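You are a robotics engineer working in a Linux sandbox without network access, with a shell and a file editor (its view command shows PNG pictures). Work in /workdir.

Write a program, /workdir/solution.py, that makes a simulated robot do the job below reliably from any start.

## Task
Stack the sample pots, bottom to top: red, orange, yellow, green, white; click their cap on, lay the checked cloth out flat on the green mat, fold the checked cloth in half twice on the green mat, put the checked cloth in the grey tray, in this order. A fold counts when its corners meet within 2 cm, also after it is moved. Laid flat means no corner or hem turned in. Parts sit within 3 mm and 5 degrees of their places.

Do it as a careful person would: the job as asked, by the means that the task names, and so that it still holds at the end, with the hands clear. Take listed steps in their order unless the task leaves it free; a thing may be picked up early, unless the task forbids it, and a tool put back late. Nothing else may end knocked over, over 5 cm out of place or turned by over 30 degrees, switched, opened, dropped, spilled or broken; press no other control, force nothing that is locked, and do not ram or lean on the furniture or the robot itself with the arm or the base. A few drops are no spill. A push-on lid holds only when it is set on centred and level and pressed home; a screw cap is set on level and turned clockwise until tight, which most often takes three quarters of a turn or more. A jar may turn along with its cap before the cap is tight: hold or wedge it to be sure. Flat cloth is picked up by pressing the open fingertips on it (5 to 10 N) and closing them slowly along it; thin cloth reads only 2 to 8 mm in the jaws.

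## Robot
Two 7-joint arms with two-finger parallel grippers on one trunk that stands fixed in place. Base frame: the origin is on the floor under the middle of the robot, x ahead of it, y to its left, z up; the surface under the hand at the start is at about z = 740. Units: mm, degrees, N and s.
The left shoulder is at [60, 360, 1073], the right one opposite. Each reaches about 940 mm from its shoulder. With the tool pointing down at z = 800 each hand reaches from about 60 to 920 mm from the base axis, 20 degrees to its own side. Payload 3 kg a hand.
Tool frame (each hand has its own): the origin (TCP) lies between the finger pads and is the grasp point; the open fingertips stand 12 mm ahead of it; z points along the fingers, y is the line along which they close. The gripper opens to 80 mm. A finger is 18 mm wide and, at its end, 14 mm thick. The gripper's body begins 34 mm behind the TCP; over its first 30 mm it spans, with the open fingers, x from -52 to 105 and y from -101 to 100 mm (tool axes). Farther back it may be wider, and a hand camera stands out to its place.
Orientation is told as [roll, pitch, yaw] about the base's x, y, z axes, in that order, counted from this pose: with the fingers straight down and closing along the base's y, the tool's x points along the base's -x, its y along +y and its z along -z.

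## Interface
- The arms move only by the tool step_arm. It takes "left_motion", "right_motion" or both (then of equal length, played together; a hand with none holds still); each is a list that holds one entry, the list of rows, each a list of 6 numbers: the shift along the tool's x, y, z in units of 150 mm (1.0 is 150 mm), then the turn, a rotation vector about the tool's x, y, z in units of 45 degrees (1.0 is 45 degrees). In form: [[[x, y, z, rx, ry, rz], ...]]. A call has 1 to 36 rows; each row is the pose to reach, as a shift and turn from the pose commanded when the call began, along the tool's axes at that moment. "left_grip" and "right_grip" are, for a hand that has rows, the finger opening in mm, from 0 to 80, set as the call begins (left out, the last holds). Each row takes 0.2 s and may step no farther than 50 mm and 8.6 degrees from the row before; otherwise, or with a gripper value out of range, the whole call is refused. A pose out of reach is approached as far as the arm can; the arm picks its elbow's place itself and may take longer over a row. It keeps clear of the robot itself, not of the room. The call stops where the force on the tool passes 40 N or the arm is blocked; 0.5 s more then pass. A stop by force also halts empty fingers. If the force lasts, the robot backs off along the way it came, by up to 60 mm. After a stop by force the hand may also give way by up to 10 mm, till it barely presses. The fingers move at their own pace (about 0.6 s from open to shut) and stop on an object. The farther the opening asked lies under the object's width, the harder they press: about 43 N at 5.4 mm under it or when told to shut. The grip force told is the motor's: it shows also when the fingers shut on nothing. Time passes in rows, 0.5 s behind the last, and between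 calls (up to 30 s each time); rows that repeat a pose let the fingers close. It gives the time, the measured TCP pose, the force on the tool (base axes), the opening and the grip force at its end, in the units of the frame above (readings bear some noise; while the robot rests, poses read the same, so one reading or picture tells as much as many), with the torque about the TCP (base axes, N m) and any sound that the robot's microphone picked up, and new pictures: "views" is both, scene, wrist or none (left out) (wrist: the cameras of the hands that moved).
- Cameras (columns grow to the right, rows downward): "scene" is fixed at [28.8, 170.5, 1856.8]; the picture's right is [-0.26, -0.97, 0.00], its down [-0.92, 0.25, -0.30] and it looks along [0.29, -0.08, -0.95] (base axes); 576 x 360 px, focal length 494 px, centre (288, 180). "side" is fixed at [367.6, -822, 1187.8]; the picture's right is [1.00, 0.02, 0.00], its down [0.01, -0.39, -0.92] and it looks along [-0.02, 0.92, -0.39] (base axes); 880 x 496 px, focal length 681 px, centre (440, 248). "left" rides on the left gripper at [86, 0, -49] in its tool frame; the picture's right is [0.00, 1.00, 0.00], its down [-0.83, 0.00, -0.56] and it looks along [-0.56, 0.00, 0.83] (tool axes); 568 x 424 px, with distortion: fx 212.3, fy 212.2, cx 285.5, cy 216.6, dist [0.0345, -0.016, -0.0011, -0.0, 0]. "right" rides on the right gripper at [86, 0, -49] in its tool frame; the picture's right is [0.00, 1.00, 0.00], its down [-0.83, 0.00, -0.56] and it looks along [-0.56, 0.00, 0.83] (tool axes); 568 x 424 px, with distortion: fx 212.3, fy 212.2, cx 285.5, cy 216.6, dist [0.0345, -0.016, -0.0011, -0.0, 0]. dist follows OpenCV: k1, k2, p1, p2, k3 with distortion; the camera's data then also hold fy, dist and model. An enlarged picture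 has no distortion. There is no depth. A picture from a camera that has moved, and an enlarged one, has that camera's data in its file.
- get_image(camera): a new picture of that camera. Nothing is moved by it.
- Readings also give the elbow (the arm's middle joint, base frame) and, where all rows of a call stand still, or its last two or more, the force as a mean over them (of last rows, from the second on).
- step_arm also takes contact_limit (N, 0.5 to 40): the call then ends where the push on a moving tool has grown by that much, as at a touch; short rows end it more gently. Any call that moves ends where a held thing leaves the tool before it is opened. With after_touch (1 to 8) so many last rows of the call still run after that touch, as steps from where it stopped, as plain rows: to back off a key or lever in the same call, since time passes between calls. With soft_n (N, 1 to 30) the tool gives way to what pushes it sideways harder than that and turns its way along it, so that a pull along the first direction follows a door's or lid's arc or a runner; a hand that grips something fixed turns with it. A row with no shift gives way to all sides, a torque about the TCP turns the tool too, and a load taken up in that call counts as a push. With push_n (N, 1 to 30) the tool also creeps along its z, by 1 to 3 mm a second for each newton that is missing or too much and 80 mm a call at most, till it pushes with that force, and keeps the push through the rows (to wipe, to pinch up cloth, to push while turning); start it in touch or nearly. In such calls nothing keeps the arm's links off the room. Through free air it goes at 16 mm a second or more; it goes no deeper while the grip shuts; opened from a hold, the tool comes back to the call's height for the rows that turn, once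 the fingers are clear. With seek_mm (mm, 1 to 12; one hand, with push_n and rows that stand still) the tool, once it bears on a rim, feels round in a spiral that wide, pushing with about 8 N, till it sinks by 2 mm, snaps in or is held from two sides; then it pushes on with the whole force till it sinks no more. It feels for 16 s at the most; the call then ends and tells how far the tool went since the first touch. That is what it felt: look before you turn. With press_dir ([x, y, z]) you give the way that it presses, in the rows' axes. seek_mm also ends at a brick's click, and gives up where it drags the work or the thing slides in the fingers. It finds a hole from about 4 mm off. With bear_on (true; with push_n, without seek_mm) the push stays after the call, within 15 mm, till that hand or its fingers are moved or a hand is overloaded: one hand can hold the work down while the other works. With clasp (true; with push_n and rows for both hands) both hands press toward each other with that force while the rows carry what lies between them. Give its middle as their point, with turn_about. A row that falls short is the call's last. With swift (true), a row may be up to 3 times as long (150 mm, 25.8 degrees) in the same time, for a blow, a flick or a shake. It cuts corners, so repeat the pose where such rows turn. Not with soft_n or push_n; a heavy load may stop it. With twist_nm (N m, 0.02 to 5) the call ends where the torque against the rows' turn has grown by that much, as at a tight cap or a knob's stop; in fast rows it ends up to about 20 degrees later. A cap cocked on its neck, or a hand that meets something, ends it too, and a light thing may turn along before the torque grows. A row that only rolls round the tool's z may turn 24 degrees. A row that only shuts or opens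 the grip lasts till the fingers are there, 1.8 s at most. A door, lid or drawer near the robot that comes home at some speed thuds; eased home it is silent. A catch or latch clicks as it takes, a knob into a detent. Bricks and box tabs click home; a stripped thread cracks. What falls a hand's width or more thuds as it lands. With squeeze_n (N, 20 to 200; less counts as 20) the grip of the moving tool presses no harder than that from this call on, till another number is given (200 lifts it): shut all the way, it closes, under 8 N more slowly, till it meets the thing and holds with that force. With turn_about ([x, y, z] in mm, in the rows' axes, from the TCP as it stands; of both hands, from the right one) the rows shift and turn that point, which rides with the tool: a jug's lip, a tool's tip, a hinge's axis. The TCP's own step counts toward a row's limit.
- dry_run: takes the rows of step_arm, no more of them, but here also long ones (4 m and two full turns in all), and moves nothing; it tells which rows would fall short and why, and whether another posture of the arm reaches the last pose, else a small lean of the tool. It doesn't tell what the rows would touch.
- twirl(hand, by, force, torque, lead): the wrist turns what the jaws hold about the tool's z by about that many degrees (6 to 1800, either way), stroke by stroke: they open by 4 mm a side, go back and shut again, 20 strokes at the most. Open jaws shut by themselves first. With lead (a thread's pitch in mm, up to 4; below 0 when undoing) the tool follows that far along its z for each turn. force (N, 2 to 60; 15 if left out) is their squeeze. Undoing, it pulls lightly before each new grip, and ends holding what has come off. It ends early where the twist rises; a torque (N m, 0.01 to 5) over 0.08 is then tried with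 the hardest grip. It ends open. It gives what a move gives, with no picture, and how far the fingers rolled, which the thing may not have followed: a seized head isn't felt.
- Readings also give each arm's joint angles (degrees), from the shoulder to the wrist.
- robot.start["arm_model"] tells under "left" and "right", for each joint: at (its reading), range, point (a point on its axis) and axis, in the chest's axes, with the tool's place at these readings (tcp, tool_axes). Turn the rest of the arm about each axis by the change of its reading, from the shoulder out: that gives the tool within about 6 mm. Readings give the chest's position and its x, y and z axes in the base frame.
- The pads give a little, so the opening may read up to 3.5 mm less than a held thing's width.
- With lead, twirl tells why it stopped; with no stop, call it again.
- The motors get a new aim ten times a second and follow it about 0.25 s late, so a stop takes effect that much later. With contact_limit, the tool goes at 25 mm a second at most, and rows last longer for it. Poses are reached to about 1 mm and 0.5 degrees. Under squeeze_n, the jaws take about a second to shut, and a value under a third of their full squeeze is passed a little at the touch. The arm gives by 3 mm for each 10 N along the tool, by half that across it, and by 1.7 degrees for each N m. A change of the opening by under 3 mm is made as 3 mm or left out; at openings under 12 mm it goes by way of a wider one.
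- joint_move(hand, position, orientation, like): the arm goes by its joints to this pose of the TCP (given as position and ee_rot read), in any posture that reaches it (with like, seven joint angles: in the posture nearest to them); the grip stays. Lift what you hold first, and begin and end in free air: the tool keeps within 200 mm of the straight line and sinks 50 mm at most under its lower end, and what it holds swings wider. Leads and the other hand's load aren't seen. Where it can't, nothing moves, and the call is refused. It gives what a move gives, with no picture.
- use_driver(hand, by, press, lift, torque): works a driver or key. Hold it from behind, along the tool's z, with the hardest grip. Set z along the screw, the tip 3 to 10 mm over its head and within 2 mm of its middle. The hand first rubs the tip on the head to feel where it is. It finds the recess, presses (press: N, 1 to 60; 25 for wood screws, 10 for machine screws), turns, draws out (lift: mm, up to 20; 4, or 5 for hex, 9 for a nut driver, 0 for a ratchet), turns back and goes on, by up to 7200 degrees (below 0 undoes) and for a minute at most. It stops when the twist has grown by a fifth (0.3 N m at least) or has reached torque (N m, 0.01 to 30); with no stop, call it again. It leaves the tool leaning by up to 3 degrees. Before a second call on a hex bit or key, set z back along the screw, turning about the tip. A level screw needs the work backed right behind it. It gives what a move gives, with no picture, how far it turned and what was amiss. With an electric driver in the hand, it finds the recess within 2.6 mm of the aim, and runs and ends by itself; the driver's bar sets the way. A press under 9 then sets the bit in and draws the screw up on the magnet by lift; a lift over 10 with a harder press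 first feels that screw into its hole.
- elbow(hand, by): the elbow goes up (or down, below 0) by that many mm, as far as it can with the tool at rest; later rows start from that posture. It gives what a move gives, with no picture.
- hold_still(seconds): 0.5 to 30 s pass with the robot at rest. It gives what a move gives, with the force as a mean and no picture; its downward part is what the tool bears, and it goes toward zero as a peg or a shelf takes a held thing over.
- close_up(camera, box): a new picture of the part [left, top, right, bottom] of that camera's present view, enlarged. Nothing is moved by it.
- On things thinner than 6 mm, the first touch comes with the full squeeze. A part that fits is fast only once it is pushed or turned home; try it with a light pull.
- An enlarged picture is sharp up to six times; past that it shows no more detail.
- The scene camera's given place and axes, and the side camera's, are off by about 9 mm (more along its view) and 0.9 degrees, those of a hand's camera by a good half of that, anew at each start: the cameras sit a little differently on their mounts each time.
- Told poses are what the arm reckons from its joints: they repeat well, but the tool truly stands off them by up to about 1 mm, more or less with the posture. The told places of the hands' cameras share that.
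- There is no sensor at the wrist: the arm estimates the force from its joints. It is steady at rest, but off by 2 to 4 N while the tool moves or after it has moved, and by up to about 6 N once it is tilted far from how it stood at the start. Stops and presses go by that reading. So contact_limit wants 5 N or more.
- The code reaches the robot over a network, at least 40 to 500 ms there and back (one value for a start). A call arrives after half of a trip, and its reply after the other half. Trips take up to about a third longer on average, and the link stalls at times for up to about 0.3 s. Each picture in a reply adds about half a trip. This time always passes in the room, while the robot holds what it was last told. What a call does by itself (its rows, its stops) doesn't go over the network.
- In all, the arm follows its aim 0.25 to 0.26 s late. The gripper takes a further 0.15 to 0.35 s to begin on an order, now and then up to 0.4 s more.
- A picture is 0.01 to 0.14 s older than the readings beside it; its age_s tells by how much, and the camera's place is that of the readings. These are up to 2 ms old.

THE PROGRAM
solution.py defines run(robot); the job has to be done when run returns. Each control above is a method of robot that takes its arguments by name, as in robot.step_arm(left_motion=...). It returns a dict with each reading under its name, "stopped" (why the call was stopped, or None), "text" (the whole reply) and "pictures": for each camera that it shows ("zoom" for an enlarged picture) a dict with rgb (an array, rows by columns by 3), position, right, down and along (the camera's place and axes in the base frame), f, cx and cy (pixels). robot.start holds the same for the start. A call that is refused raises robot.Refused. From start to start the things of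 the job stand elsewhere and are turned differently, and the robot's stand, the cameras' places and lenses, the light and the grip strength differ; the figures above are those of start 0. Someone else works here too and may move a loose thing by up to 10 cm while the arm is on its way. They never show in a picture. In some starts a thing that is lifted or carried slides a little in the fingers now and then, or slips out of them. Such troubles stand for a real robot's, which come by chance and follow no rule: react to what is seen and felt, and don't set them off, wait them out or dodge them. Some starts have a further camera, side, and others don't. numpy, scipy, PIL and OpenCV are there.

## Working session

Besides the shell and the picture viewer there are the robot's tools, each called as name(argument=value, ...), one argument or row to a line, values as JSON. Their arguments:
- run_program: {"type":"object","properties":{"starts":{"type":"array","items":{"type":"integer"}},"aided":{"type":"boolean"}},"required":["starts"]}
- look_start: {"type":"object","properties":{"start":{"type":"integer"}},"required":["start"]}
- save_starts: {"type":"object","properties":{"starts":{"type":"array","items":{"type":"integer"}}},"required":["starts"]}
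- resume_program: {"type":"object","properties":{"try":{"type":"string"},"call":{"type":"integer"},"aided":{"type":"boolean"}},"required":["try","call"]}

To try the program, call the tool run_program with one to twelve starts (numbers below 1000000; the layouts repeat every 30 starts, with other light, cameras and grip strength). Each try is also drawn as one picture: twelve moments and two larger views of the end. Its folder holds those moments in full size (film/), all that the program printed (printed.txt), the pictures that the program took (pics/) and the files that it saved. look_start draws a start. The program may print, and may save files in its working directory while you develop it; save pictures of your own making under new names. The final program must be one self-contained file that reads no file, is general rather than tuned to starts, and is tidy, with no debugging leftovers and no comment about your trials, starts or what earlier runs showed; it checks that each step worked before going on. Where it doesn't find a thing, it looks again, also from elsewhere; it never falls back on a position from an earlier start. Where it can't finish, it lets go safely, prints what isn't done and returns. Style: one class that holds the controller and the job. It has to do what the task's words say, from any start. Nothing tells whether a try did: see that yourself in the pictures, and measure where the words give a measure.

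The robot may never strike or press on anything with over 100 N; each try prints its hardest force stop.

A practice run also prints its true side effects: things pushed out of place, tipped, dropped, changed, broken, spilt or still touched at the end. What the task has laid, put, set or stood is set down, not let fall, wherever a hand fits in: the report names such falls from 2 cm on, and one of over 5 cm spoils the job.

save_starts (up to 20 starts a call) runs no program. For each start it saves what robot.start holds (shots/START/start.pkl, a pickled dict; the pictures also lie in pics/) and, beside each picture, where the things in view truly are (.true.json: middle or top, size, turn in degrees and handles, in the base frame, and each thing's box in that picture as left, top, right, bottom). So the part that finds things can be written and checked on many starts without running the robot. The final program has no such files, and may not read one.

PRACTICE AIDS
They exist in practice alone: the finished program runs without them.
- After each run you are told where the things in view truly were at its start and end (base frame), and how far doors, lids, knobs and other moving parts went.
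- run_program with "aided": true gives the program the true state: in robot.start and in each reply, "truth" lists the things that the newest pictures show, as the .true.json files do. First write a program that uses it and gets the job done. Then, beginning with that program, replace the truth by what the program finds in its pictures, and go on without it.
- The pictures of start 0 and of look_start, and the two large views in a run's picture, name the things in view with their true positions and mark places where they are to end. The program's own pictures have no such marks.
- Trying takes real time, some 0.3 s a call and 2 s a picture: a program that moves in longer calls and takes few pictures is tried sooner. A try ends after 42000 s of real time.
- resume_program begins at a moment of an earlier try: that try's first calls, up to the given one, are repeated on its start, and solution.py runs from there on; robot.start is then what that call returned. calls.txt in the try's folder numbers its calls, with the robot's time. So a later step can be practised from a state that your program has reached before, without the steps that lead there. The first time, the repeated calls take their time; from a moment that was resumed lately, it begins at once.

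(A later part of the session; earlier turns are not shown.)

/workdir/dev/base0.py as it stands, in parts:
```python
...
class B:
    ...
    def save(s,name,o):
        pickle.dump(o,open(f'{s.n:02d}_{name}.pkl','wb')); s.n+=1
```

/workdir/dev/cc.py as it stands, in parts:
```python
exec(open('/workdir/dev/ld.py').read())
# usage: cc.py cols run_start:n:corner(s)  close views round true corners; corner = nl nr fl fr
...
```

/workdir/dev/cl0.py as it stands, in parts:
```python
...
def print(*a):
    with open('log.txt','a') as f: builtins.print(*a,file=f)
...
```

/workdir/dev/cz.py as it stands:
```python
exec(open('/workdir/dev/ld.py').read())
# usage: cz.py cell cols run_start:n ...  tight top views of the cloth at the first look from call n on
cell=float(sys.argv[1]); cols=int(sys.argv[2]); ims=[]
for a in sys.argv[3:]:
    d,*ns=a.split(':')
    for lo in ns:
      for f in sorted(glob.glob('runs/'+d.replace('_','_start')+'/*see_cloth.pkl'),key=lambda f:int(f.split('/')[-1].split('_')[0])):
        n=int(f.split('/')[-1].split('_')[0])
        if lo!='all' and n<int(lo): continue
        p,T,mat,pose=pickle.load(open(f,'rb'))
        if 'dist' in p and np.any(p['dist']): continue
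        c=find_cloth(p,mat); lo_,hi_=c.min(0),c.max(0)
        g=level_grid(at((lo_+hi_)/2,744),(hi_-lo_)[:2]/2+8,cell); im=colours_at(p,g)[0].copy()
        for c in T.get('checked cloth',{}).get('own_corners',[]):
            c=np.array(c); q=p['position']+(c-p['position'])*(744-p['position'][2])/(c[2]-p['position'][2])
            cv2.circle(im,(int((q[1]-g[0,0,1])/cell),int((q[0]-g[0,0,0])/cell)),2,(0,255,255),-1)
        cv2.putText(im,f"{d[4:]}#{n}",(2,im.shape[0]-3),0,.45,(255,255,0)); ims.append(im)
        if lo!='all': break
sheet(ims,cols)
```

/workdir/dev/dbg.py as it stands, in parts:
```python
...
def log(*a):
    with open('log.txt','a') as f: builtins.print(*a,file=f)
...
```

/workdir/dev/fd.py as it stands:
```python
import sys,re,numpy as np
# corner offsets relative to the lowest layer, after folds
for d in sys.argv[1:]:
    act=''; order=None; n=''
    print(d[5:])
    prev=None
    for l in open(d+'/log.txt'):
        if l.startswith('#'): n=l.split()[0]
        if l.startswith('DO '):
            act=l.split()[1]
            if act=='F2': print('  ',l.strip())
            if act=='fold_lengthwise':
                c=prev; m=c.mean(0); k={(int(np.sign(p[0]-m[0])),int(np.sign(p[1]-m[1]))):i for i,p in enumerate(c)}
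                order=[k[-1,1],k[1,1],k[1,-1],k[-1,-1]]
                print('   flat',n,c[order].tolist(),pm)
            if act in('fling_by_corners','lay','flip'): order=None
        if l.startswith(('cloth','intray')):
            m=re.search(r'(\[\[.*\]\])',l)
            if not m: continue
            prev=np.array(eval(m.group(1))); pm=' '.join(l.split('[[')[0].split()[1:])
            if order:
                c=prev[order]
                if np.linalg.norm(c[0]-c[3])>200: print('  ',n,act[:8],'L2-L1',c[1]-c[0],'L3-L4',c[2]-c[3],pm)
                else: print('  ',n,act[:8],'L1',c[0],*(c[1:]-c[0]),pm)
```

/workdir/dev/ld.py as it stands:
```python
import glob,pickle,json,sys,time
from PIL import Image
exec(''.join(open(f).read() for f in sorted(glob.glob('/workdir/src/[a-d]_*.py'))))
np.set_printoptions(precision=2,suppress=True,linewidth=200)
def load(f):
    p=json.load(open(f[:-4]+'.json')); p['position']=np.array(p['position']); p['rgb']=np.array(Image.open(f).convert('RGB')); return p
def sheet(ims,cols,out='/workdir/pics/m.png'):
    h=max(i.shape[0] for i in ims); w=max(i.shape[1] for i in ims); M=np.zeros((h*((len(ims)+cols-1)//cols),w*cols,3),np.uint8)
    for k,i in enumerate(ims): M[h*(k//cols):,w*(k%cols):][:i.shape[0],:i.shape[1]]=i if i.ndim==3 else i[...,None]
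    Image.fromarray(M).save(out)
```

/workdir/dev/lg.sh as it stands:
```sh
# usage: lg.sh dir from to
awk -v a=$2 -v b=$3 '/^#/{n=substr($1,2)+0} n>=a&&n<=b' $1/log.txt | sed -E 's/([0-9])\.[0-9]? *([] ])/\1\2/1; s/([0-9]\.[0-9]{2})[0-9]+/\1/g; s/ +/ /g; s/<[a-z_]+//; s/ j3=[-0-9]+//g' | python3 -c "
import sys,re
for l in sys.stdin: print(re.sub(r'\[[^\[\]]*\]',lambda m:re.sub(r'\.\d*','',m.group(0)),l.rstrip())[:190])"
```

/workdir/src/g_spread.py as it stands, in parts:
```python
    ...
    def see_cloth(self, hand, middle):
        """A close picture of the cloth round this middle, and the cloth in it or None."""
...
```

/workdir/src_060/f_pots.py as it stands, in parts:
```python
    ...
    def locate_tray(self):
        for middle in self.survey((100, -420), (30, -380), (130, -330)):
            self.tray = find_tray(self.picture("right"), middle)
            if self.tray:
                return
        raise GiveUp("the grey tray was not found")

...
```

```bash
cd /workdir && for d in runs/06[01]_*; do echo -n "${d:14} "; grep -E "^short|^click|click_cap|^sight cap" $d/log.txt | awk '/^short/{s=$2} /click_cap/{if(!k)printf "short %s ",s; k=1; if($0~/stopped/){match($0,/F[-0-9.]+ o[0-9.]+/); printf "%s%s ",substr($0,RSTART,RLENGTH),($0~/heard/)?"*":""}} /^sight cap/{if(k){printf "%s; ",substr($0,11)}; k=0}' | tr -s ' '; echo; done
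```

```text
100 short 2.1 F3.1 o50.4 F4.0 o50.4* [-0.4 0.9 0. ] 1.7; 
101 short 1.4 F-2.4 o50.7* [-0.9 0.1 0. ] 0.4; 
90 short 1.0 F2.8 o50.5* [-0.8 -0.6 0. ] -0.2; 
91 short 1.3 F2.4 o50.6* [-1.8 -0.5 0. ] 0.6; 
92 short 0.9 F1.8 o50.5 F3.7 o50.8* [0.1 1. 0. ] 1.5; 
93 short 1.3 F2.1 o51.0* [-1.2 0.3 0. ] 0.8; 
94 short 2.9 F3.8 o50.5* [0. 0. 0.] 0.2; 
95 short 1.7 F0.9 o50.8* [-0.9 0.3 0. ] 0.8; 
96 short 1.4 F3.3 o50.5* [-0.7 0.2 0. ] 0.1; 
97 short 1.6 F-0.9 o50.5* [ 0.3 -1.1 0. ] -1.0; 
98 short 1.4 F0.6 o50.7* [-0.4 -0.3 0. ] 0.4; 
99 short 1.4 F-1.8 o50.5* [-0.2 -0. 0. ] -0.8; 
102 short 1.6 F3.3 o50.6* [-0.7 -1. 0. ] -0.2; 
103 short 1.3 F3.0 o50.6* [-0.8 0.3 0. ] 0.8; 
104 short 1.2 F1.2 o50.8* [-0.5 -1. 0. ] -0.3; 
105 short 1.1 F2.2 o51.1* [-0.5 -0.1 0. ] 0.5; 
106 short 2.1 F-0.7 o50.7 F2.8 o50.7 [1.5 1. 0. ] 2.4; short 1.3 F0.8 o50.5 F3.3 o50.5 [ 0.6 -1. 0. ] 2.2; 
107 short 1.2 F2.9 o50.4* [-1.6 -0.5 0. ] 0.5; 
108 short 1.5 F3.0 o50.6* [-0.7 -0.4 0. ] 0.8; 
109 short 1.7 F1.1 o50.7* [-0.2 -0.2 0. ] 0.9; 
120 short 1.3 F-0.4 o50.6* [-1.1 -0.2 0. ] 0.6; 
121 short 1.5 F5.1 o50.4* [-0.2 -1.1 0. ] 1.5; 
122 short 1.4 F0.5 o50.4* [-0.7 0.7 0. ] -0.2; 
127 short 1.4 F5.0 o50.3 F3.7 o50.3 [0.7 0.3 0. ] 1.0; short 1.4 F2.7 o50.3* [-0.7 0.1 0. ] -0.3; 
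```

```bash
cd /workdir && for d in runs/06[01]_*; do echo -n "${d:14}: "; grep click_cap $d/log.txt | grep stopped | sed -E 's/.* g([0-9]+) .*(heard)?.*row ([0-9]+).*/g\1 r\3/' | tr '\n' ' '; done; echo; grep -E "^#(12[5-9]|130|159|16[0-3]) " runs/061_start106/log.txt | cut -c1-230; grep -E "^#(10[0-9]|11[0-2]) |^short|^sight" runs/061_start108/log.txt | sed -n '/#100/,/#112/p' | grep -E "^s"; sh dev/lg.sh runs/060_start99 44 60 | grep -E "^s"; sh dev/lg.sh runs/061_start122 22 27 | cut -c1-150
```

```text
100: g44 r15 g44 r21 101: g39 r18 90: g38 r18 91: g26 r18 92: g29 r18 g29 r25 93: g21 r17 94: g34 r15 95: g25 r17 96: g36 r17 97: g37 r18 98: g21 r17 99: g38 r18 102: g35 r18 103: g31 r17 104: g31 r18 105: g20 r16 106: g34 r17 g35 r24 g33 r17 g34 r24 107: g43 r17 108: g33 r17 109: g22 r16 120: g41 r18 121: g30 r18 122: g32 r18 127: g44 r18 g44 r23 g44 r18 
#125 217.2 lower_part<add_part r[ 751.8 -217.3  944.8] [ -0.2  -0.2 -49.9] F-0.8 o50.7 g35 j3=4 
#126 221.1 lower_part<add_part r[ 752.8 -217.5  928.7] [ -0.2  -0.2 -49.9] F-0.5 o50.7 g34 j3=4 stopped in row 16 (right hand): 
#127 225.2 click_cap<add_part r[ 753.4 -217.4  929. ] [ -0.1  -0.2 -49.9] F-0.7 o50.7 g34 j3=4 stopped in row 17 (right hand): 
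#128 226.1 click_cap<add_part r[ 751.3 -217.6  929.3] [  0.   -0.2 -49.9] F1.9 o50.7 g34 j3=4 
#129 231.7 click_cap<add_part r[ 755.7 -217.   928.3] [  1.1  -0.5 -49.9] F2.8 o50.7 g35 j3=4 stopped in row 24 (right hand): 
#130 232.5 click_cap<add_part r[ 753.8 -216.6  929.4] [  0.   -0.3 -49.9] F2.5 o50.7 g34 j3=4 
#159 283.2 lower_part<add_part r[ 752.5 -216.7  929.3] [  0.2   0.1 -50.2] F-0.5 o50.5 g33 j3=-8 stopped in row 17 (right hand): 
#160 287.4 click_cap<add_part r[ 753.  -216.6  929.4] [  0.4  -0.1 -50.2] F0.8 o50.5 g33 j3=-8 stopped in row 17 (right hand): 
#161 288.2 click_cap<add_part r[ 752.5 -217.1  929.5] [  0.2   0.2 -50.2] F0.6 o50.5 g33 j3=-8 
#162 293.6 click_cap<add_part r[ 755.5 -216.2  929.1] [  0.5   0.  -50.2] F3.3 o50.5 g34 j3=-8 stopped in row 24 (right hand): 
#163 294.5 click_cap<add_part r[ 752.9 -216.9  929.4] [  0.3  -0.1 -50.2] F2.6 o50.5 g34 j3=-8 
short 0.4
sight white [2.2 1.6 0. ] 0.5
sight topmost [-0 0 0 ] -1.2
short 0.1
sight orange [2 2 0 ] -1.3
short 0.5
#23 38 sight r[455 -42 849] [ 0 0 30 ] F0.4 o80.0 g0
sight red [0 0 0 ] -0.5
#25 40 take_part r[410 -65 797] [ 0 -0 30 ] F0.5 o64.0 g0
#26 41 take_part r[411 -65 792] [ 0 -0 30 ] F2.2 o64.0 g0 stopped in row 4 (right hand):
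SETBACK stopped in row 4 (right hand): the force on the tool changed by as much as was asked; the commanded pose now lies on the row's line, as far al
#27 43 release_part r[409 -65 792] [-0 -0 30] F2.9 o66.8 g0
```

```bash
cd /workdir && sh dev/lg.sh runs/061_start109 428 470 | grep -vE "gather|let_go|park" | cut -c1-150; python3 dev/cz.py 1.1 5 061_109:408:438 061_102:462 061_104:497 061_121:495 061_122:406 061_103:470 061_105:445 061_107:280 061_108:320 061_120:594
```

```text
#434 916 carry r[471 53 836] [-0 -0 41] F-1.0 o4.0 g23
#435 924 carry r[ 624 -105 764] [-0 -0 41] F-1.3 o4.0 g23
#436 925 put_in_tray r[ 624 -105 764] [-0 -0 41] F-1.9 o16.0 g0
#437 932 put_in_tray r[ 637 -120 883] [-0 -0 41] F-0.6 o16.0 g0
#441 940 survey r[ 632 -66 1039] [ 0 28 -0] F0.4 o80.0 g0
cloth 0.31 [242 212 202 214] 0.96 [11, 8, 8] [[518, 16, 747], [523, 11, 755], [522, 15, 745], [529, 10, 750]] 0.23 top797 d[4, 7, 9, 10, 10, 12]
intray 0.18 [218 193 171 185] 0.72 [12, 11, 11] [[518, 16, 747], [523, 11, 755], [522, 15, 745], [529, 10, 750]] 0.23 top797 d[4, 7, 9, 10, 10, 12]
DO take_from_tray
#444 944 hover r[573 -48 850] [-0 0 -0] F0.3 o70.0 g0
#445 946 press r[574 -47 770] [ 0 -0 -0] F-1.3 o70.0 g0
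#446 949 press r[574 -47 761] [ 0 -0 -0] F1.2 o70.0 g0 stopped in row 8 (right hand):
#447 950 press r[575 -47 760] [0 0 0] F4.9 o69.9 g0
#460 979 carry r[ 576 -46 1179] [0 0 0] F-2.3 o5.2 g23
#463 982 put_down l[ 498 641 1049] [ 0 0 -0] F-0.8 o40.0 g0
#464 985 put_down r[ 577 161 1178] [-0 0 0 ] F-0.6 o5.2 g23 right hand out of reach, : row 9 (row 9: the arm is stretched; short by 24.0 mm and 0.0 de
REDO 992.0
#468 995 overview l[ 559 391 1128] [ 0 24 0 ] F2.7 o40.0 g0
cloth 0.24 [228 179 176 213] 0.89 [19, 17, 13] [[537, 265, 741], [546, 262, 745], [529, 236, 741], [534, 226, 747]] 0.21 top780 d[10, 12, 30, 31, 38, 
DO fling_by_corners
```

View /workdir/pics/m.png

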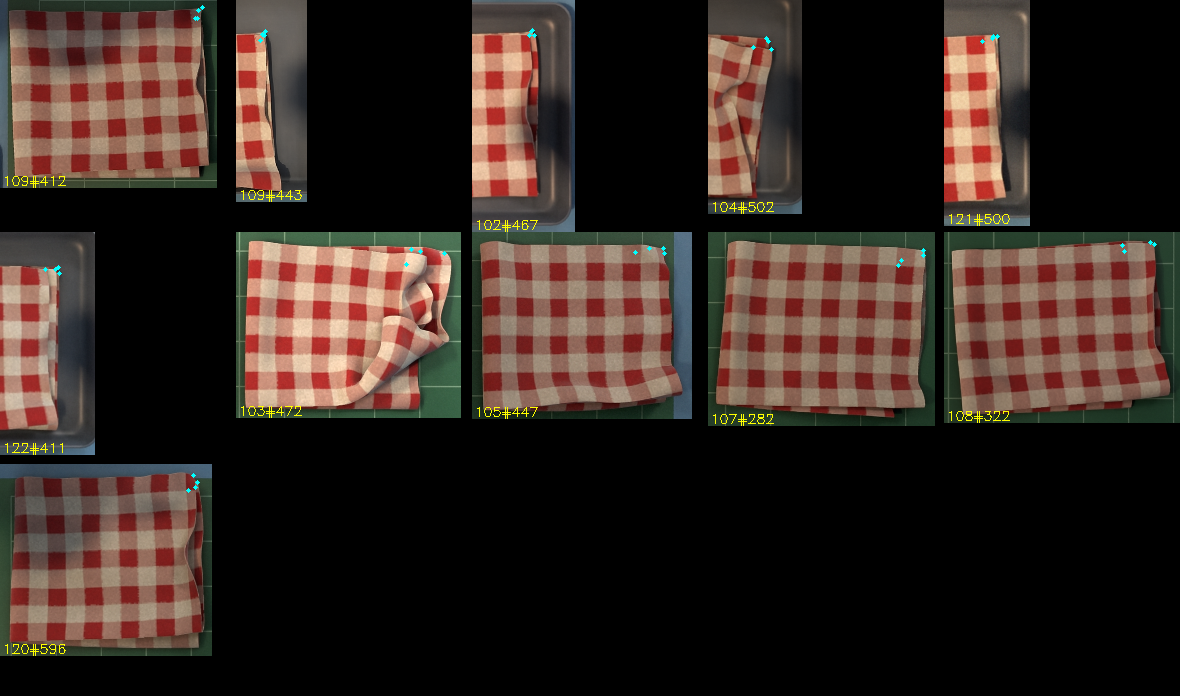

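```bash
cd /workdir && cat > dev/jw.py <<'EOF'
exec(open('/workdir/dev/ld.py').read())
import re,subprocess
# usage: jw.py action cols width dirs : jaws pictures of that action
act,cols,w=sys.argv[1],int(sys.argv[2]),int(sys.argv[3]); ims=[]
for d in sys.argv[4:]:
    n=0; fs=sorted(glob.glob(d+'/*jaws*.png'),key=lambda f:int(f.split('/')[-1].split('_')[0]))
    for l in open(d+'/log.txt'):
        if l.startswith('#'): n=int(l.split()[0][1:])
        elif l.startswith('DO '+act):
            for f in fs:
                k=int(f.split('/')[-1].split('_')[0])
                if n<k<n+30:
                    im=np.array(Image.open(f).convert('RGB')); im=cv2.resize(im,(w,w*im.shape[0]//im.shape[1]),interpolation=cv2.INTER_AREA)
                    cv2.putText(im,f"{d[14:]}#{k}{f.split('_')[-1][0]}",(2,12),0,.45,(255,255,0)); ims.append(im)
sheet(ims,cols)
EOF
python3 dev/jw.py fold_across 5 280 runs/061_*; python3 dev/fd.py runs/061_* | grep -E "start|L1 \[[0-9]{3}|smooth L2" | grep -v "drag\|0\.[34].. \[" | tr -s ' '
```

```text
061_start102
 #391 smooth L2-L1 [-4 0 3] L3-L4 [-1 4 4] 0.521 [428 415 179 181] 0.992 [7, 4, 4]
 #418 fold_acr L1 [341 468 745] [-4 -1 2] [-5 3 4] [-3 0 10] 0.275 [216 217 184 185] 0.993 [8, 6, 3]
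 #433 smooth L1 [320 223 743] [-4 -1 2] [-4 3 3] [-4 0 8] 0.277 [217 214 184 188] 0.997 [6, 6, 4]
 #465 put_in_t L1 [484 -50 750] [-1 0 2] [4 2 2] [ 5 -4 6] 0.218 [208 218 180 182] 0.814 [6, 3, 3]
061_start103
 #442 smooth L2-L1 [1 9 7] L3-L4 [-1 13 12] 0.527 [429 421 179 184] 0.987 [6, 6, 4]
 #470 fold_acr L1 [347 486 741] [ 2 10 0] [ 4 37 0] [18 -7 5] 0.267 [224 226 179 185] 0.941 [31, 8, 8]
061_start104
 #425 smooth L2-L1 [-9 -2 2] L3-L4 [ 8 -2 0] 0.522 [432 412 188 180] 0.972 [11, 7, 6]
 #453 fold_acr L1 [364 512 747] [-7 -3 2] [10 2 10] [ 11 -15 3] 0.265 [214 215 179 186] 0.979 [8, 6, 5]
 #468 smooth L1 [325 225 746] [-8 -3 2] [9 2 9] [ 9 -16 4] 0.269 [208 217 177 189] 0.997 [6, 5, 2]
 #500 put_in_t L1 [516 -49 751] [-3 -2 0] [10 0 9] [ 7 -17 2] 0.198 [211 219 181 181] 0.733 [16, 11, 10]
061_start105
 #418 smooth L2-L1 [-4 13 3] L3-L4 [3 3 6] 0.521 [431 408 179 182] 0.992 [7, 4, 3]
 #445 fold_acr L1 [340 437 741] [-5 15 1] [ 1 32 0] [-3 27 6] 0.267 [223 205 179 191] 0.973 [13, 8, 5]
061_start106
061_start107
 #253 smooth L2-L1 [-6 2 2] L3-L4 [4 2 9] 0.52 [432 414 179 182] 0.985 [6, 4, 4]
 #280 fold_acr L1 [358 487 741] [-5 3 1] [-11 27 0] [-14 23 8] 0.286 [232 219 189 184] 0.982 [13, 6, 4]
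061_start108
 #293 smooth L2-L1 [ 8 0 10] L3-L4 [-3 8 11] 0.521 [432 416 178 183] 0.985 [9, 5, 5]
 #320 fold_acr L1 [329 487 741] [7 2 1] [-4 31 0] [ 1 32 8] 0.288 [234 226 186 183] 0.979 [14, 5, 5]
061_start109
 #368 smooth L2-L1 [ 8 -5 16] L3-L4 [23 -2 7] 0.514 [430 408 180 181] 0.983 [12, 7, 5]
 #395 fold_acr L1 [361 549 741] [ 3 -2 9] [-10 5 5] [-1 1 17] 0.272 [216 212 186 184] 0.99 [13, 2, 2]
 #410 smooth L1 [319 320 741] [ 2 -1 5] [-11 6 1] [-5 3 8] 0.279 [219 214 186 187] 0.995 [12, 4, 2]
 #441 put_in_t L1 [522 15 745] [ 7 -5 5] [-4 1 2] [ 1 -4 10] 0.184 [218 193 171 185] 0.724 [12, 11, 11]
 #468 take_fro L1 [529 236 741] [ 5 -10 6] [ 8 29 0] [17 26 4] 0.246 [228 179 176 213] 0.895 [19, 17, 13]
061_start120
 #552 smooth L2-L1 [ -2 -7 -10] L3-L4 [4 4 5] 0.519 [424 414 180 179] 0.997 [4, 4, 4]
 #579 fold_acr L1 [334 497 755] [-1 -6 -8] [-8 4 -6] [-11 -1 0] 0.278 [220 218 190 183] 0.982 [13, 8, 4]
 #594 smooth L1 [295 251 754] [-1 -8 -9] [-9 2 -7] [-14 -2 -2] 0.277 [217 207 195 186] 0.989 [9, 6, 5]
061_start121
 #425 smooth L2-L1 [ 2 -13 -1] L3-L4 [-1 2 0] 0.516 [427 407 179 184] 0.986 [9, 6, 4]
 #452 fold_acr L1 [366 484 744] [ 2 -14 -2] [-9 4 15] [-7 -1 16] 0.272 [217 210 185 186] 0.991 [12, 3, 2]
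 #467 smooth L1 [322 222 741] [ 0 -11 2] [-9 6 4] [-9 2 7] 0.278 [218 214 188 187] 0.992 [14, 3, 3]
 #498 put_in_t L1 [498 -63 747] [ 3 -11 0] [-1 4 5] [-1 0 7] 0.208 [219 215 182 189] 0.745 [13, 12, 11]
061_start122
 #336 smooth L2-L1 [ 9 -4 13] L3-L4 [-1 9 14] 0.517 [427 416 176 182] 0.991 [8, 4, 3]
 #363 fold_acr L1 [329 475 741] [7 0 8] [-3 -1 4] [ 4 -13 10] 0.266 [211 211 182 184] 0.996 [5, 3, 2]
 #378 smooth L1 [319 227 741] [4 2 5] [-4 -1 0] [ 1 -12 8] 0.269 [210 213 183 184] 1.001 [6, 2, 2]
 #409 put_in_t L1 [496 -51 745] [ 8 -1 7] [ 4 -5 6] [ 5 -16 10] 0.207 [210 214 181 183] 0.775 [16, 10, 10]
061_start127
 #543 smooth L2-L1 [-4 2 4] L3-L4 [3 6 5] 0.516 [429 408 180 181] 0.986 [8, 7, 4]
 #570 fold_acr L1 [367 555 745] [-4 2 2] [-3 5 4] [-7 -1 7] 0.273 [213 215 186 183] 0.997 [7, 6, 3]
 #585 smooth L1 [320 323 744] [-4 2 2] [-5 4 3] [-8 -1 6] 0.272 [214 212 187 185] 0.992 [6, 5, 2]
 #617 put_in_t L1 [470 39 751] [-1 2 2] [7 3 2] [ 7 -5 4] 0.216 [207 216 185 182] 0.804 [8, 4, 3]
```

View /workdir/pics/m.png

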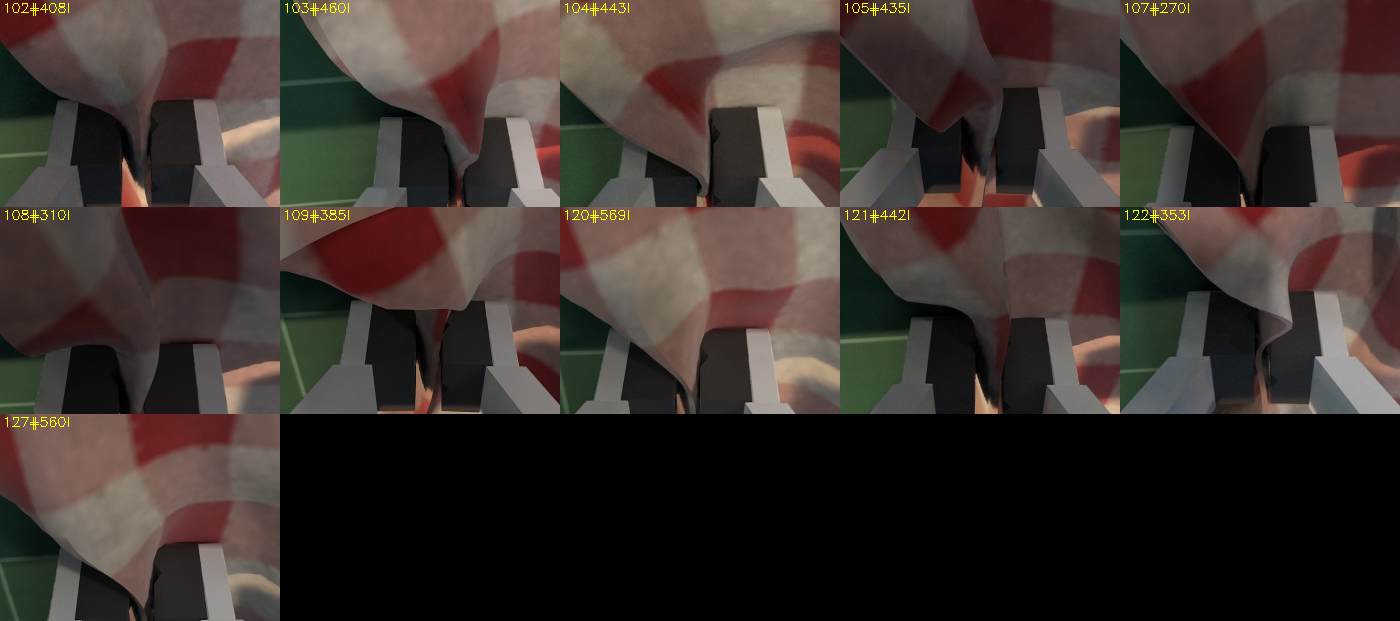

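```bash
cd /workdir && python3 - <<'EOF'
exec(open('/workdir/dev/ld.py').read())
ims=[]
for d,ns in (('109',(443,469,494,520)),('104',(502,)),('102',(467,)),('121',(500,)),('127',(619,))):
  fs=sorted(glob.glob(f'runs/061_start{d}/*see_cloth.pkl'),key=lambda f:int(f.split('/')[-1].split('_')[0]))
  for n in ns:
    f=[f for f in fs if int(f.split('/')[-1].split('_')[0])>=n][0]
    p,T,mat,pose=pickle.load(open(f,'rb')); im=p['rgb']; s=min(330/im.shape[1],260/im.shape[0]); im=cv2.resize(im,None,fx=s,fy=s,interpolation=cv2.INTER_AREA)
    cv2.putText(im,f[14:21],(2,12),0,.45,(255,255,0)); ims.append(im)
sheet(ims,4)
for f in sorted(glob.glob('runs/061_start109/[45]*.pkl')):
    p,T,mat,pose=pickle.load(open(f,'rb')); print(f[18:21],T['grey tray']['middle'][:2],end=' ')
EOF
```

```text
Traceback (most recent call last):
  File "<stdin>", line 6, in <module>
IndexError: list index out of range
```

View /workdir/pics/m.png

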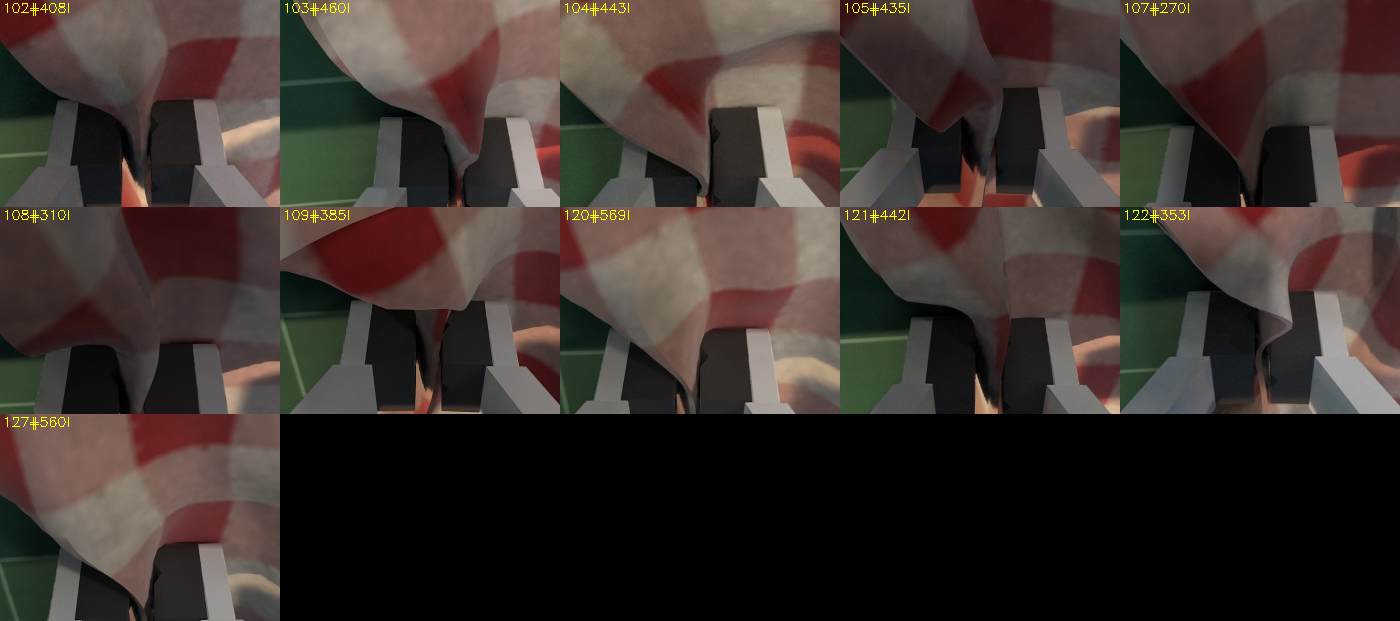

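```bash
cd /workdir && cat > dev/pv.py <<'EOF'
exec(open('/workdir/dev/ld.py').read())
# usage: pv.py width cols run_start:n:n  raw pictures taken from call n on (-1: last)
w,cols=int(sys.argv[1]),int(sys.argv[2]); ims=[]
for a in sys.argv[3:]:
  d,*ns=a.split(':'); num=lambda f:int(f.split('/')[-1].split('_')[0])
  fs=sorted(glob.glob('runs/'+d.replace('_','_start')+'/*.pkl'),key=num)
  for n in map(int,ns):
    f=([f for f in fs if num(f)>=n>=0]+fs[-1:])[0]
    im=pickle.load(open(f,'rb'))[0]['rgb']; s=min(w/im.shape[1],.8*w/im.shape[0]); im=cv2.resize(im,None,fx=s,fy=s,interpolation=cv2.INTER_AREA)
    cv2.putText(im,f'{d[4:]}#{num(f)}',(2,12),0,.45,(255,255,0)); ims.append(im)
sheet(ims,cols)
EOF
python3 dev/pv.py 280 4 061_109:443:469:-1 061_104:-1 061_102:-1 061_121:-1 061_127:-1 061_122:-1 && python3 - <<'EOF'
import glob,pickle
for f in sorted(glob.glob('runs/061_start109/[45]*.pkl')):
    p,T,mat,pose=pickle.load(open(f,'rb')); print(f[18:21],T['grey tray']['middle'][:2],end=' ')
EOF
```

```text
Traceback (most recent call last):
  File "<stdin>", line 3, in <module>
KeyError: 'middle'
```

View /workdir/pics/m.png

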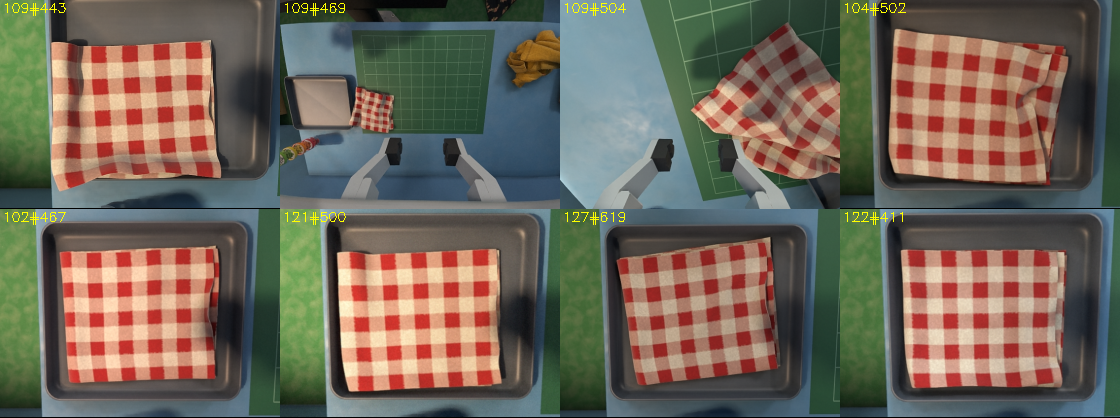

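```bash
cd /workdir && python3 - <<'EOF'
import glob,pickle
for f in sorted(glob.glob('runs/061_start109/[45]*.pkl')):
    p,T,mat,pose=pickle.load(open(f,'rb')); print(f[18:21],[(v.get('middle') or v.get('top'))[:2] for k,v in T.items() if 'tray' in k and (v.get('middle') or v.get('top'))],end=' ')
EOF
echo; sh dev/lg.sh runs/061_start109 500 525 | grep -v "gather\|press" | cut -c1-170; ls runs/061_start109/film | tr '\n' ' '; python3 -c "
from PIL import Image
im=Image.open('/workdir/runs/061_start109/film.png'); print(im.size); w,h=im.size; im.crop((0,int(h*.55),w,h)).resize((1100,int(1100*h*.45/w))).save('/workdir/pics/m.png')"
```

```text
404 [[573.0, -45.0]] 405 [[573.0, -45.0]] 411 [[573.0, -45.0]] 412 [[573.0, -45.0]] 415 [[573.0, -45.0]] 417 [[573.0, -45.0]] 442 [[573.0, -45.0]] 443 [[573.0, -45.0]] 469 [[573.0, -45.0]] 470 [[573.0, -45.0]] 475 [[573.0, -45.0]] 489 [[651.0, 419.0]] 490 [[651.0, 419.0]] 495 [[639.0, 465.0]] 496 [[639.0, 465.0]] 501 [[639.0, 465.0]] 502 [[639.0, 465.0]] 504 [[639.0, 465.0]] 
#500 1064 take_two_corners r[ 518 161 1029] [-0 15 -0] F0.1 o40.2 g0
cloth 0.45 [373 450 228 286] 0.62 [110, 81, 60] [[529, 260, 742], [687, 518, 790], [432, 247, 741], [450, 208, 741]] 0 top800 d[42, 94, 97, 306, 375, 393]
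#503 1068 hover r[471 148 850] [ 1 14 -11] F-0.5 o37.2 g0
edge right 1.0
#515 1099 carry l[ 420 545 1180] [ 0 15 89] F-0.6 o1.8 g23 r[ 420 135 1178] [15 0 0 ] F-0.9 o2.5 g23
#516 1102 stretch l[ 421 582 1180] [ 0 15 89] F-0.6 o1.8 g24 r[ 419 101 1180 ] [15 0 0] F-1.8 o2.5 g23
span 481.40
#517 1104 carry l[ 390 570 1075] [ 0 15 89] F0.4 o1.8 g23 r[ 389 114 1075] [15 0 0 ] F-1.7 o2.5 g23
#518 1108 carry l[410 569 791] [-0 15 89] F-0.1 o1.8 g23 r[409 114 790] [15 -0 -0] F-0.5 o2.5 g23
#519 1110 carry l[334 569 773] [ 0 14 90] F1.0 o1.8 g23 r[334 114 772] [15 -0 -0] F-1.2 o2.5 g23
#520 1111 let_go l[335 569 773] [ 0 14 90] F0.8 o39.8 g0
#521 1113 let_go l[335 570 881] [ 0 14 90] F-0.8 o39.8 g0
GIVEUP practice time is over
#522 1114 let_go l[335 570 881] [ 0 14 90] F0.0 o39.8 g0
#523 1115 let_go l[335 570 881] [ 0 14 90] F-0.1 o39.8 g0
#524 1118 put_down l[ 497 640 1049] [-0 0 -0] F-0.5 o39.8 g0
#525 1123 put_down r[566 264 951] [ 0 -0 -0] F-0.2 o2.5 g23 right hand out of reach, : row 16 (row 16: the arm is stretched; short by 14.0 mm and 1.0 degrees)
00_0s.png 01_40s.png 02_80s.png 03_139s.png 04_199s.png 05_275s.png 06_382s.png 07_529s.png 08_691s.png 09_851s.png 10_995s.png 11_1131s.png (1280, 1000)
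```

View /workdir/pics/m.png

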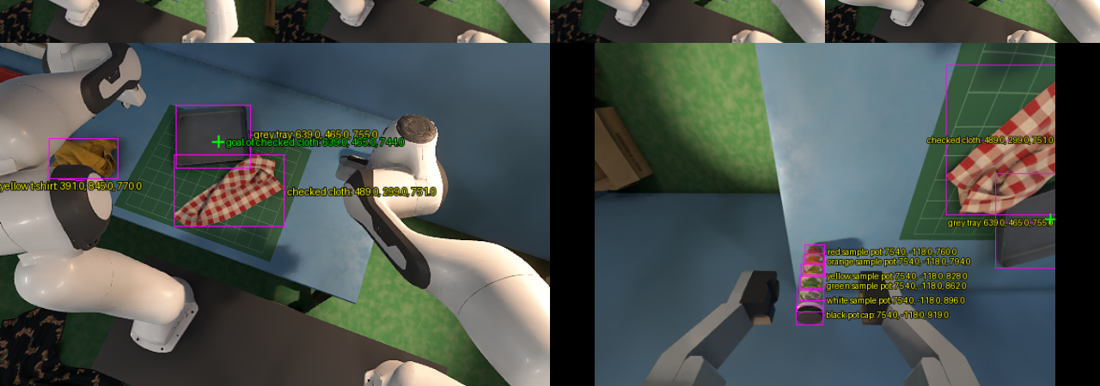

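```bash
cd /workdir && sh dev/lg.sh runs/061_start109 473 490 | cut -c1-140; python3 dev/pv.py 450 2 061_109:475:489
```

```text
#473 1000 park r[ 478 -88 1050] [ 0 -0 0 ] F-0.2 o40.2 g0
DO take_two_corners
#474 1003 hover l[540 256 849] [-1 24 31 ] F-0.6 o37.0 g0
edge left 1.0
#476 1006 press l[540 254 766] [-1 24 31] F0.4 o37.0 g0
#477 1009 press l[541 254 758] [-1 24 30] F2.3 o37.0 g0 stopped in row 9 (left hand):
#478 1011 press l[542 254 757] [-2 25 31] F8.4 o36.7 g0
#479 1012 gather l[542 253 757] [-2 25 31] F7.8 o32.9 g0
#480 1014 gather l[543 253 757] [-2 25 31] F7.9 o28.2 g1
#481 1015 gather l[543 253 757] [-1 24 31] F7.8 o23.6 g1
#482 1017 gather l[542 253 757] [-2 24 31 ] F7.2 o17.9 g1
#483 1019 gather l[543 254 758] [-1 24 31] F8.2 o13.1 g0
#484 1021 gather l[543 253 758] [-2 25 31 ] F7.5 o1.8 g23
#485 1023 park r[ 478 -88 1050] [ 0 -0 0 ] F0.1 o40.2 g0
#486 1028 carry l[ 587 411 1293] [-0 0 20] F1.1 o1.8 g23
#487 1031 carry l[718 588 799] [ 0 0 20 ] F-1.5 o1.8 g23
#488 1033 take_two_corners r[ 518 162 1030] [-0 14 0 ] F-0.6 o40.2 g0
cloth 0.40 [394 329 200 201] 0.80 [33, 31, 25] [[515, 490, 779], [733, 596, 790], [575, 234, 772], [486, 243, 756]] 0.48 top802 d[90, 242, 2
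```

View /workdir/pics/m.png

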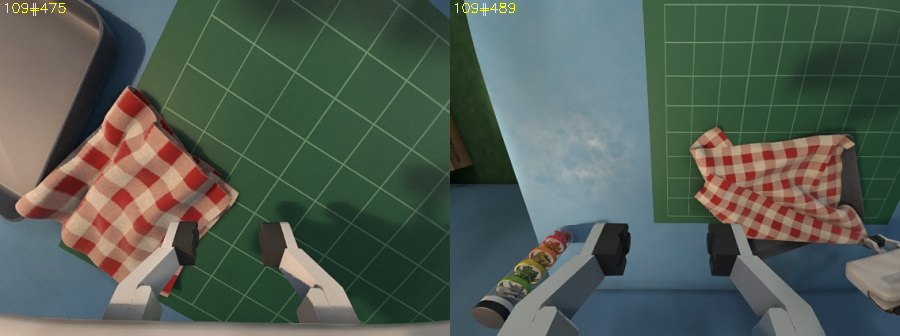

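```bash
cd /workdir && grep -h "^#464" runs/061_start109/log.txt | cut -c90-400; grep -hE "out of reach|meet" runs/06[01]_*/log.txt | sed -E 's/^#[0-9]+ [0-9.]+ ([a-z_<]+) .*(left|right) hand.*short by ([0-9]+).*/\1 \2 \3/' | cut -c1-60 | awk '{k=$1" "$2; n[k]++; if($3>m[k])m[k]=$3} END{for(k in n)print k,n[k],m[k]}' | sort; for d in runs/06[01]_*; do grep -H "limit at" $d/log.txt | grep -v click_cap; done | sed -E 's/runs.0(..)_start([0-9]+).log.txt:/\1_\2/; s/stopped in row ([0-9]+).*limit at ([0-9]+).*/r\1 \2N/; s/ +/ /g; s/\.[0-9]//g' | cut -c1-130
```

```text
3 j3=29 right hand out of reach, : row 9 (row 9: the arm is stretched; short by 24.0 mm and 0.0 degrees) 
hover<straddle left 1 41
hover<straddle right 3 35
put_down<clear_hands right 7 17
put_down<take_from_tray right 1 24
take_part<add_part right 1 6
60_92#355 658 press<gather r[553. 187 813. ] [ 7 13 0] F-0 o37 g0 j3=26 r4 44N
60_92SETBACK r4 44N
60_92#497 941 gather<pinch l[394 451 757] [ 2 25. 136] F1 o2 g4 j3=-22 r1 54N
60_92#498 942 gather<pinch l[394 452 756] [ 1 25 136] F0 o2 g17 j3=-22 r1 64N
61_103#161 279 gather<pinch l[387 477 757] [ 1 25. 143] F1 o16 g0 j3=2 r1 51N
61_103#162 280 gather<pinch l[388. 478 756] [ 2 24 143] F1 o11 g0 j3=2 r1 53N
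61_103#163 282 gather<pinch l[387 478 756] [ 1 24 143. ] F3 o3 g4 j3=2 r1 62N
61_103#164 283 gather<pinch l[387 478 756] [ 2. 24 143] F0 o2 g17 j3=2 r1 73N
61_105#480 829 hover<straddle r[487 88 870] [ 1 15 -47] F-0 o37 g0 j3=23 r8 40N
61_105SETBACK r8 40N
61_120#217 354 gather<pinch l[431 415 755] [ 1 24 130] F-1 o33 g0 j3=15 r1 49N
61_120#219 356 gather<pinch l[432. 415 755] [ 1 25. 130] F4 o22 g0 j3=15 r1 55N
61_120#266 440 gather<pinch l[395 436 756] [ 1 24 135] F-0 o17 g0 j3=-4 r1 52N
61_120#267 442 gather<pinch l[395 436 756] [ 1 24 135] F2 o11 g0 j3=-4 r1 57N
61_120#268 443 gather<pinch l[396. 436 756] [ 1 25. 135] F0 o2 g8 j3=-4 r1 61N
61_120#269 444 gather<pinch l[396. 435 757] [ 1 24 135] F1 o2 g20 j3=-4 r1 66N
61_127#388 657 gather<pinch l[325 445 755] [-2 25 28] F2 o21 g0 j3=3 r1 49N
61_127#389 659 gather<pinch l[327 446 756] [-2. 24 28] F-0 o17 g0 j3=3 r1 46N
61_127#390 660 gather<pinch l[327 445 756] [-1 24 28] F3 o11 g0 j3=3 r1 58N
61_127#391 661 gather<pinch l[327 446 756] [-1 24 28] F1 o1 g0 j3=3 r1 55N
61_127#392 663 gather<pinch l[327 446 756] [-1 24 28] F-0 o0 g34 j3=3 r1 54N
61_127#403 677 gather<pinch l[328 443 756] [-1 25 28] F-1 o10 g0 j3=2 r1 48N
61_127#404 678 gather<pinch l[328 443 755] [-1 24 28] F7 o3 g8 j3=2 r1 55N
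61_127#405 680 gather<pinch l[328 443 756] [-1 25. 28] F1 o2 g22 j3=2 r1 48N
```

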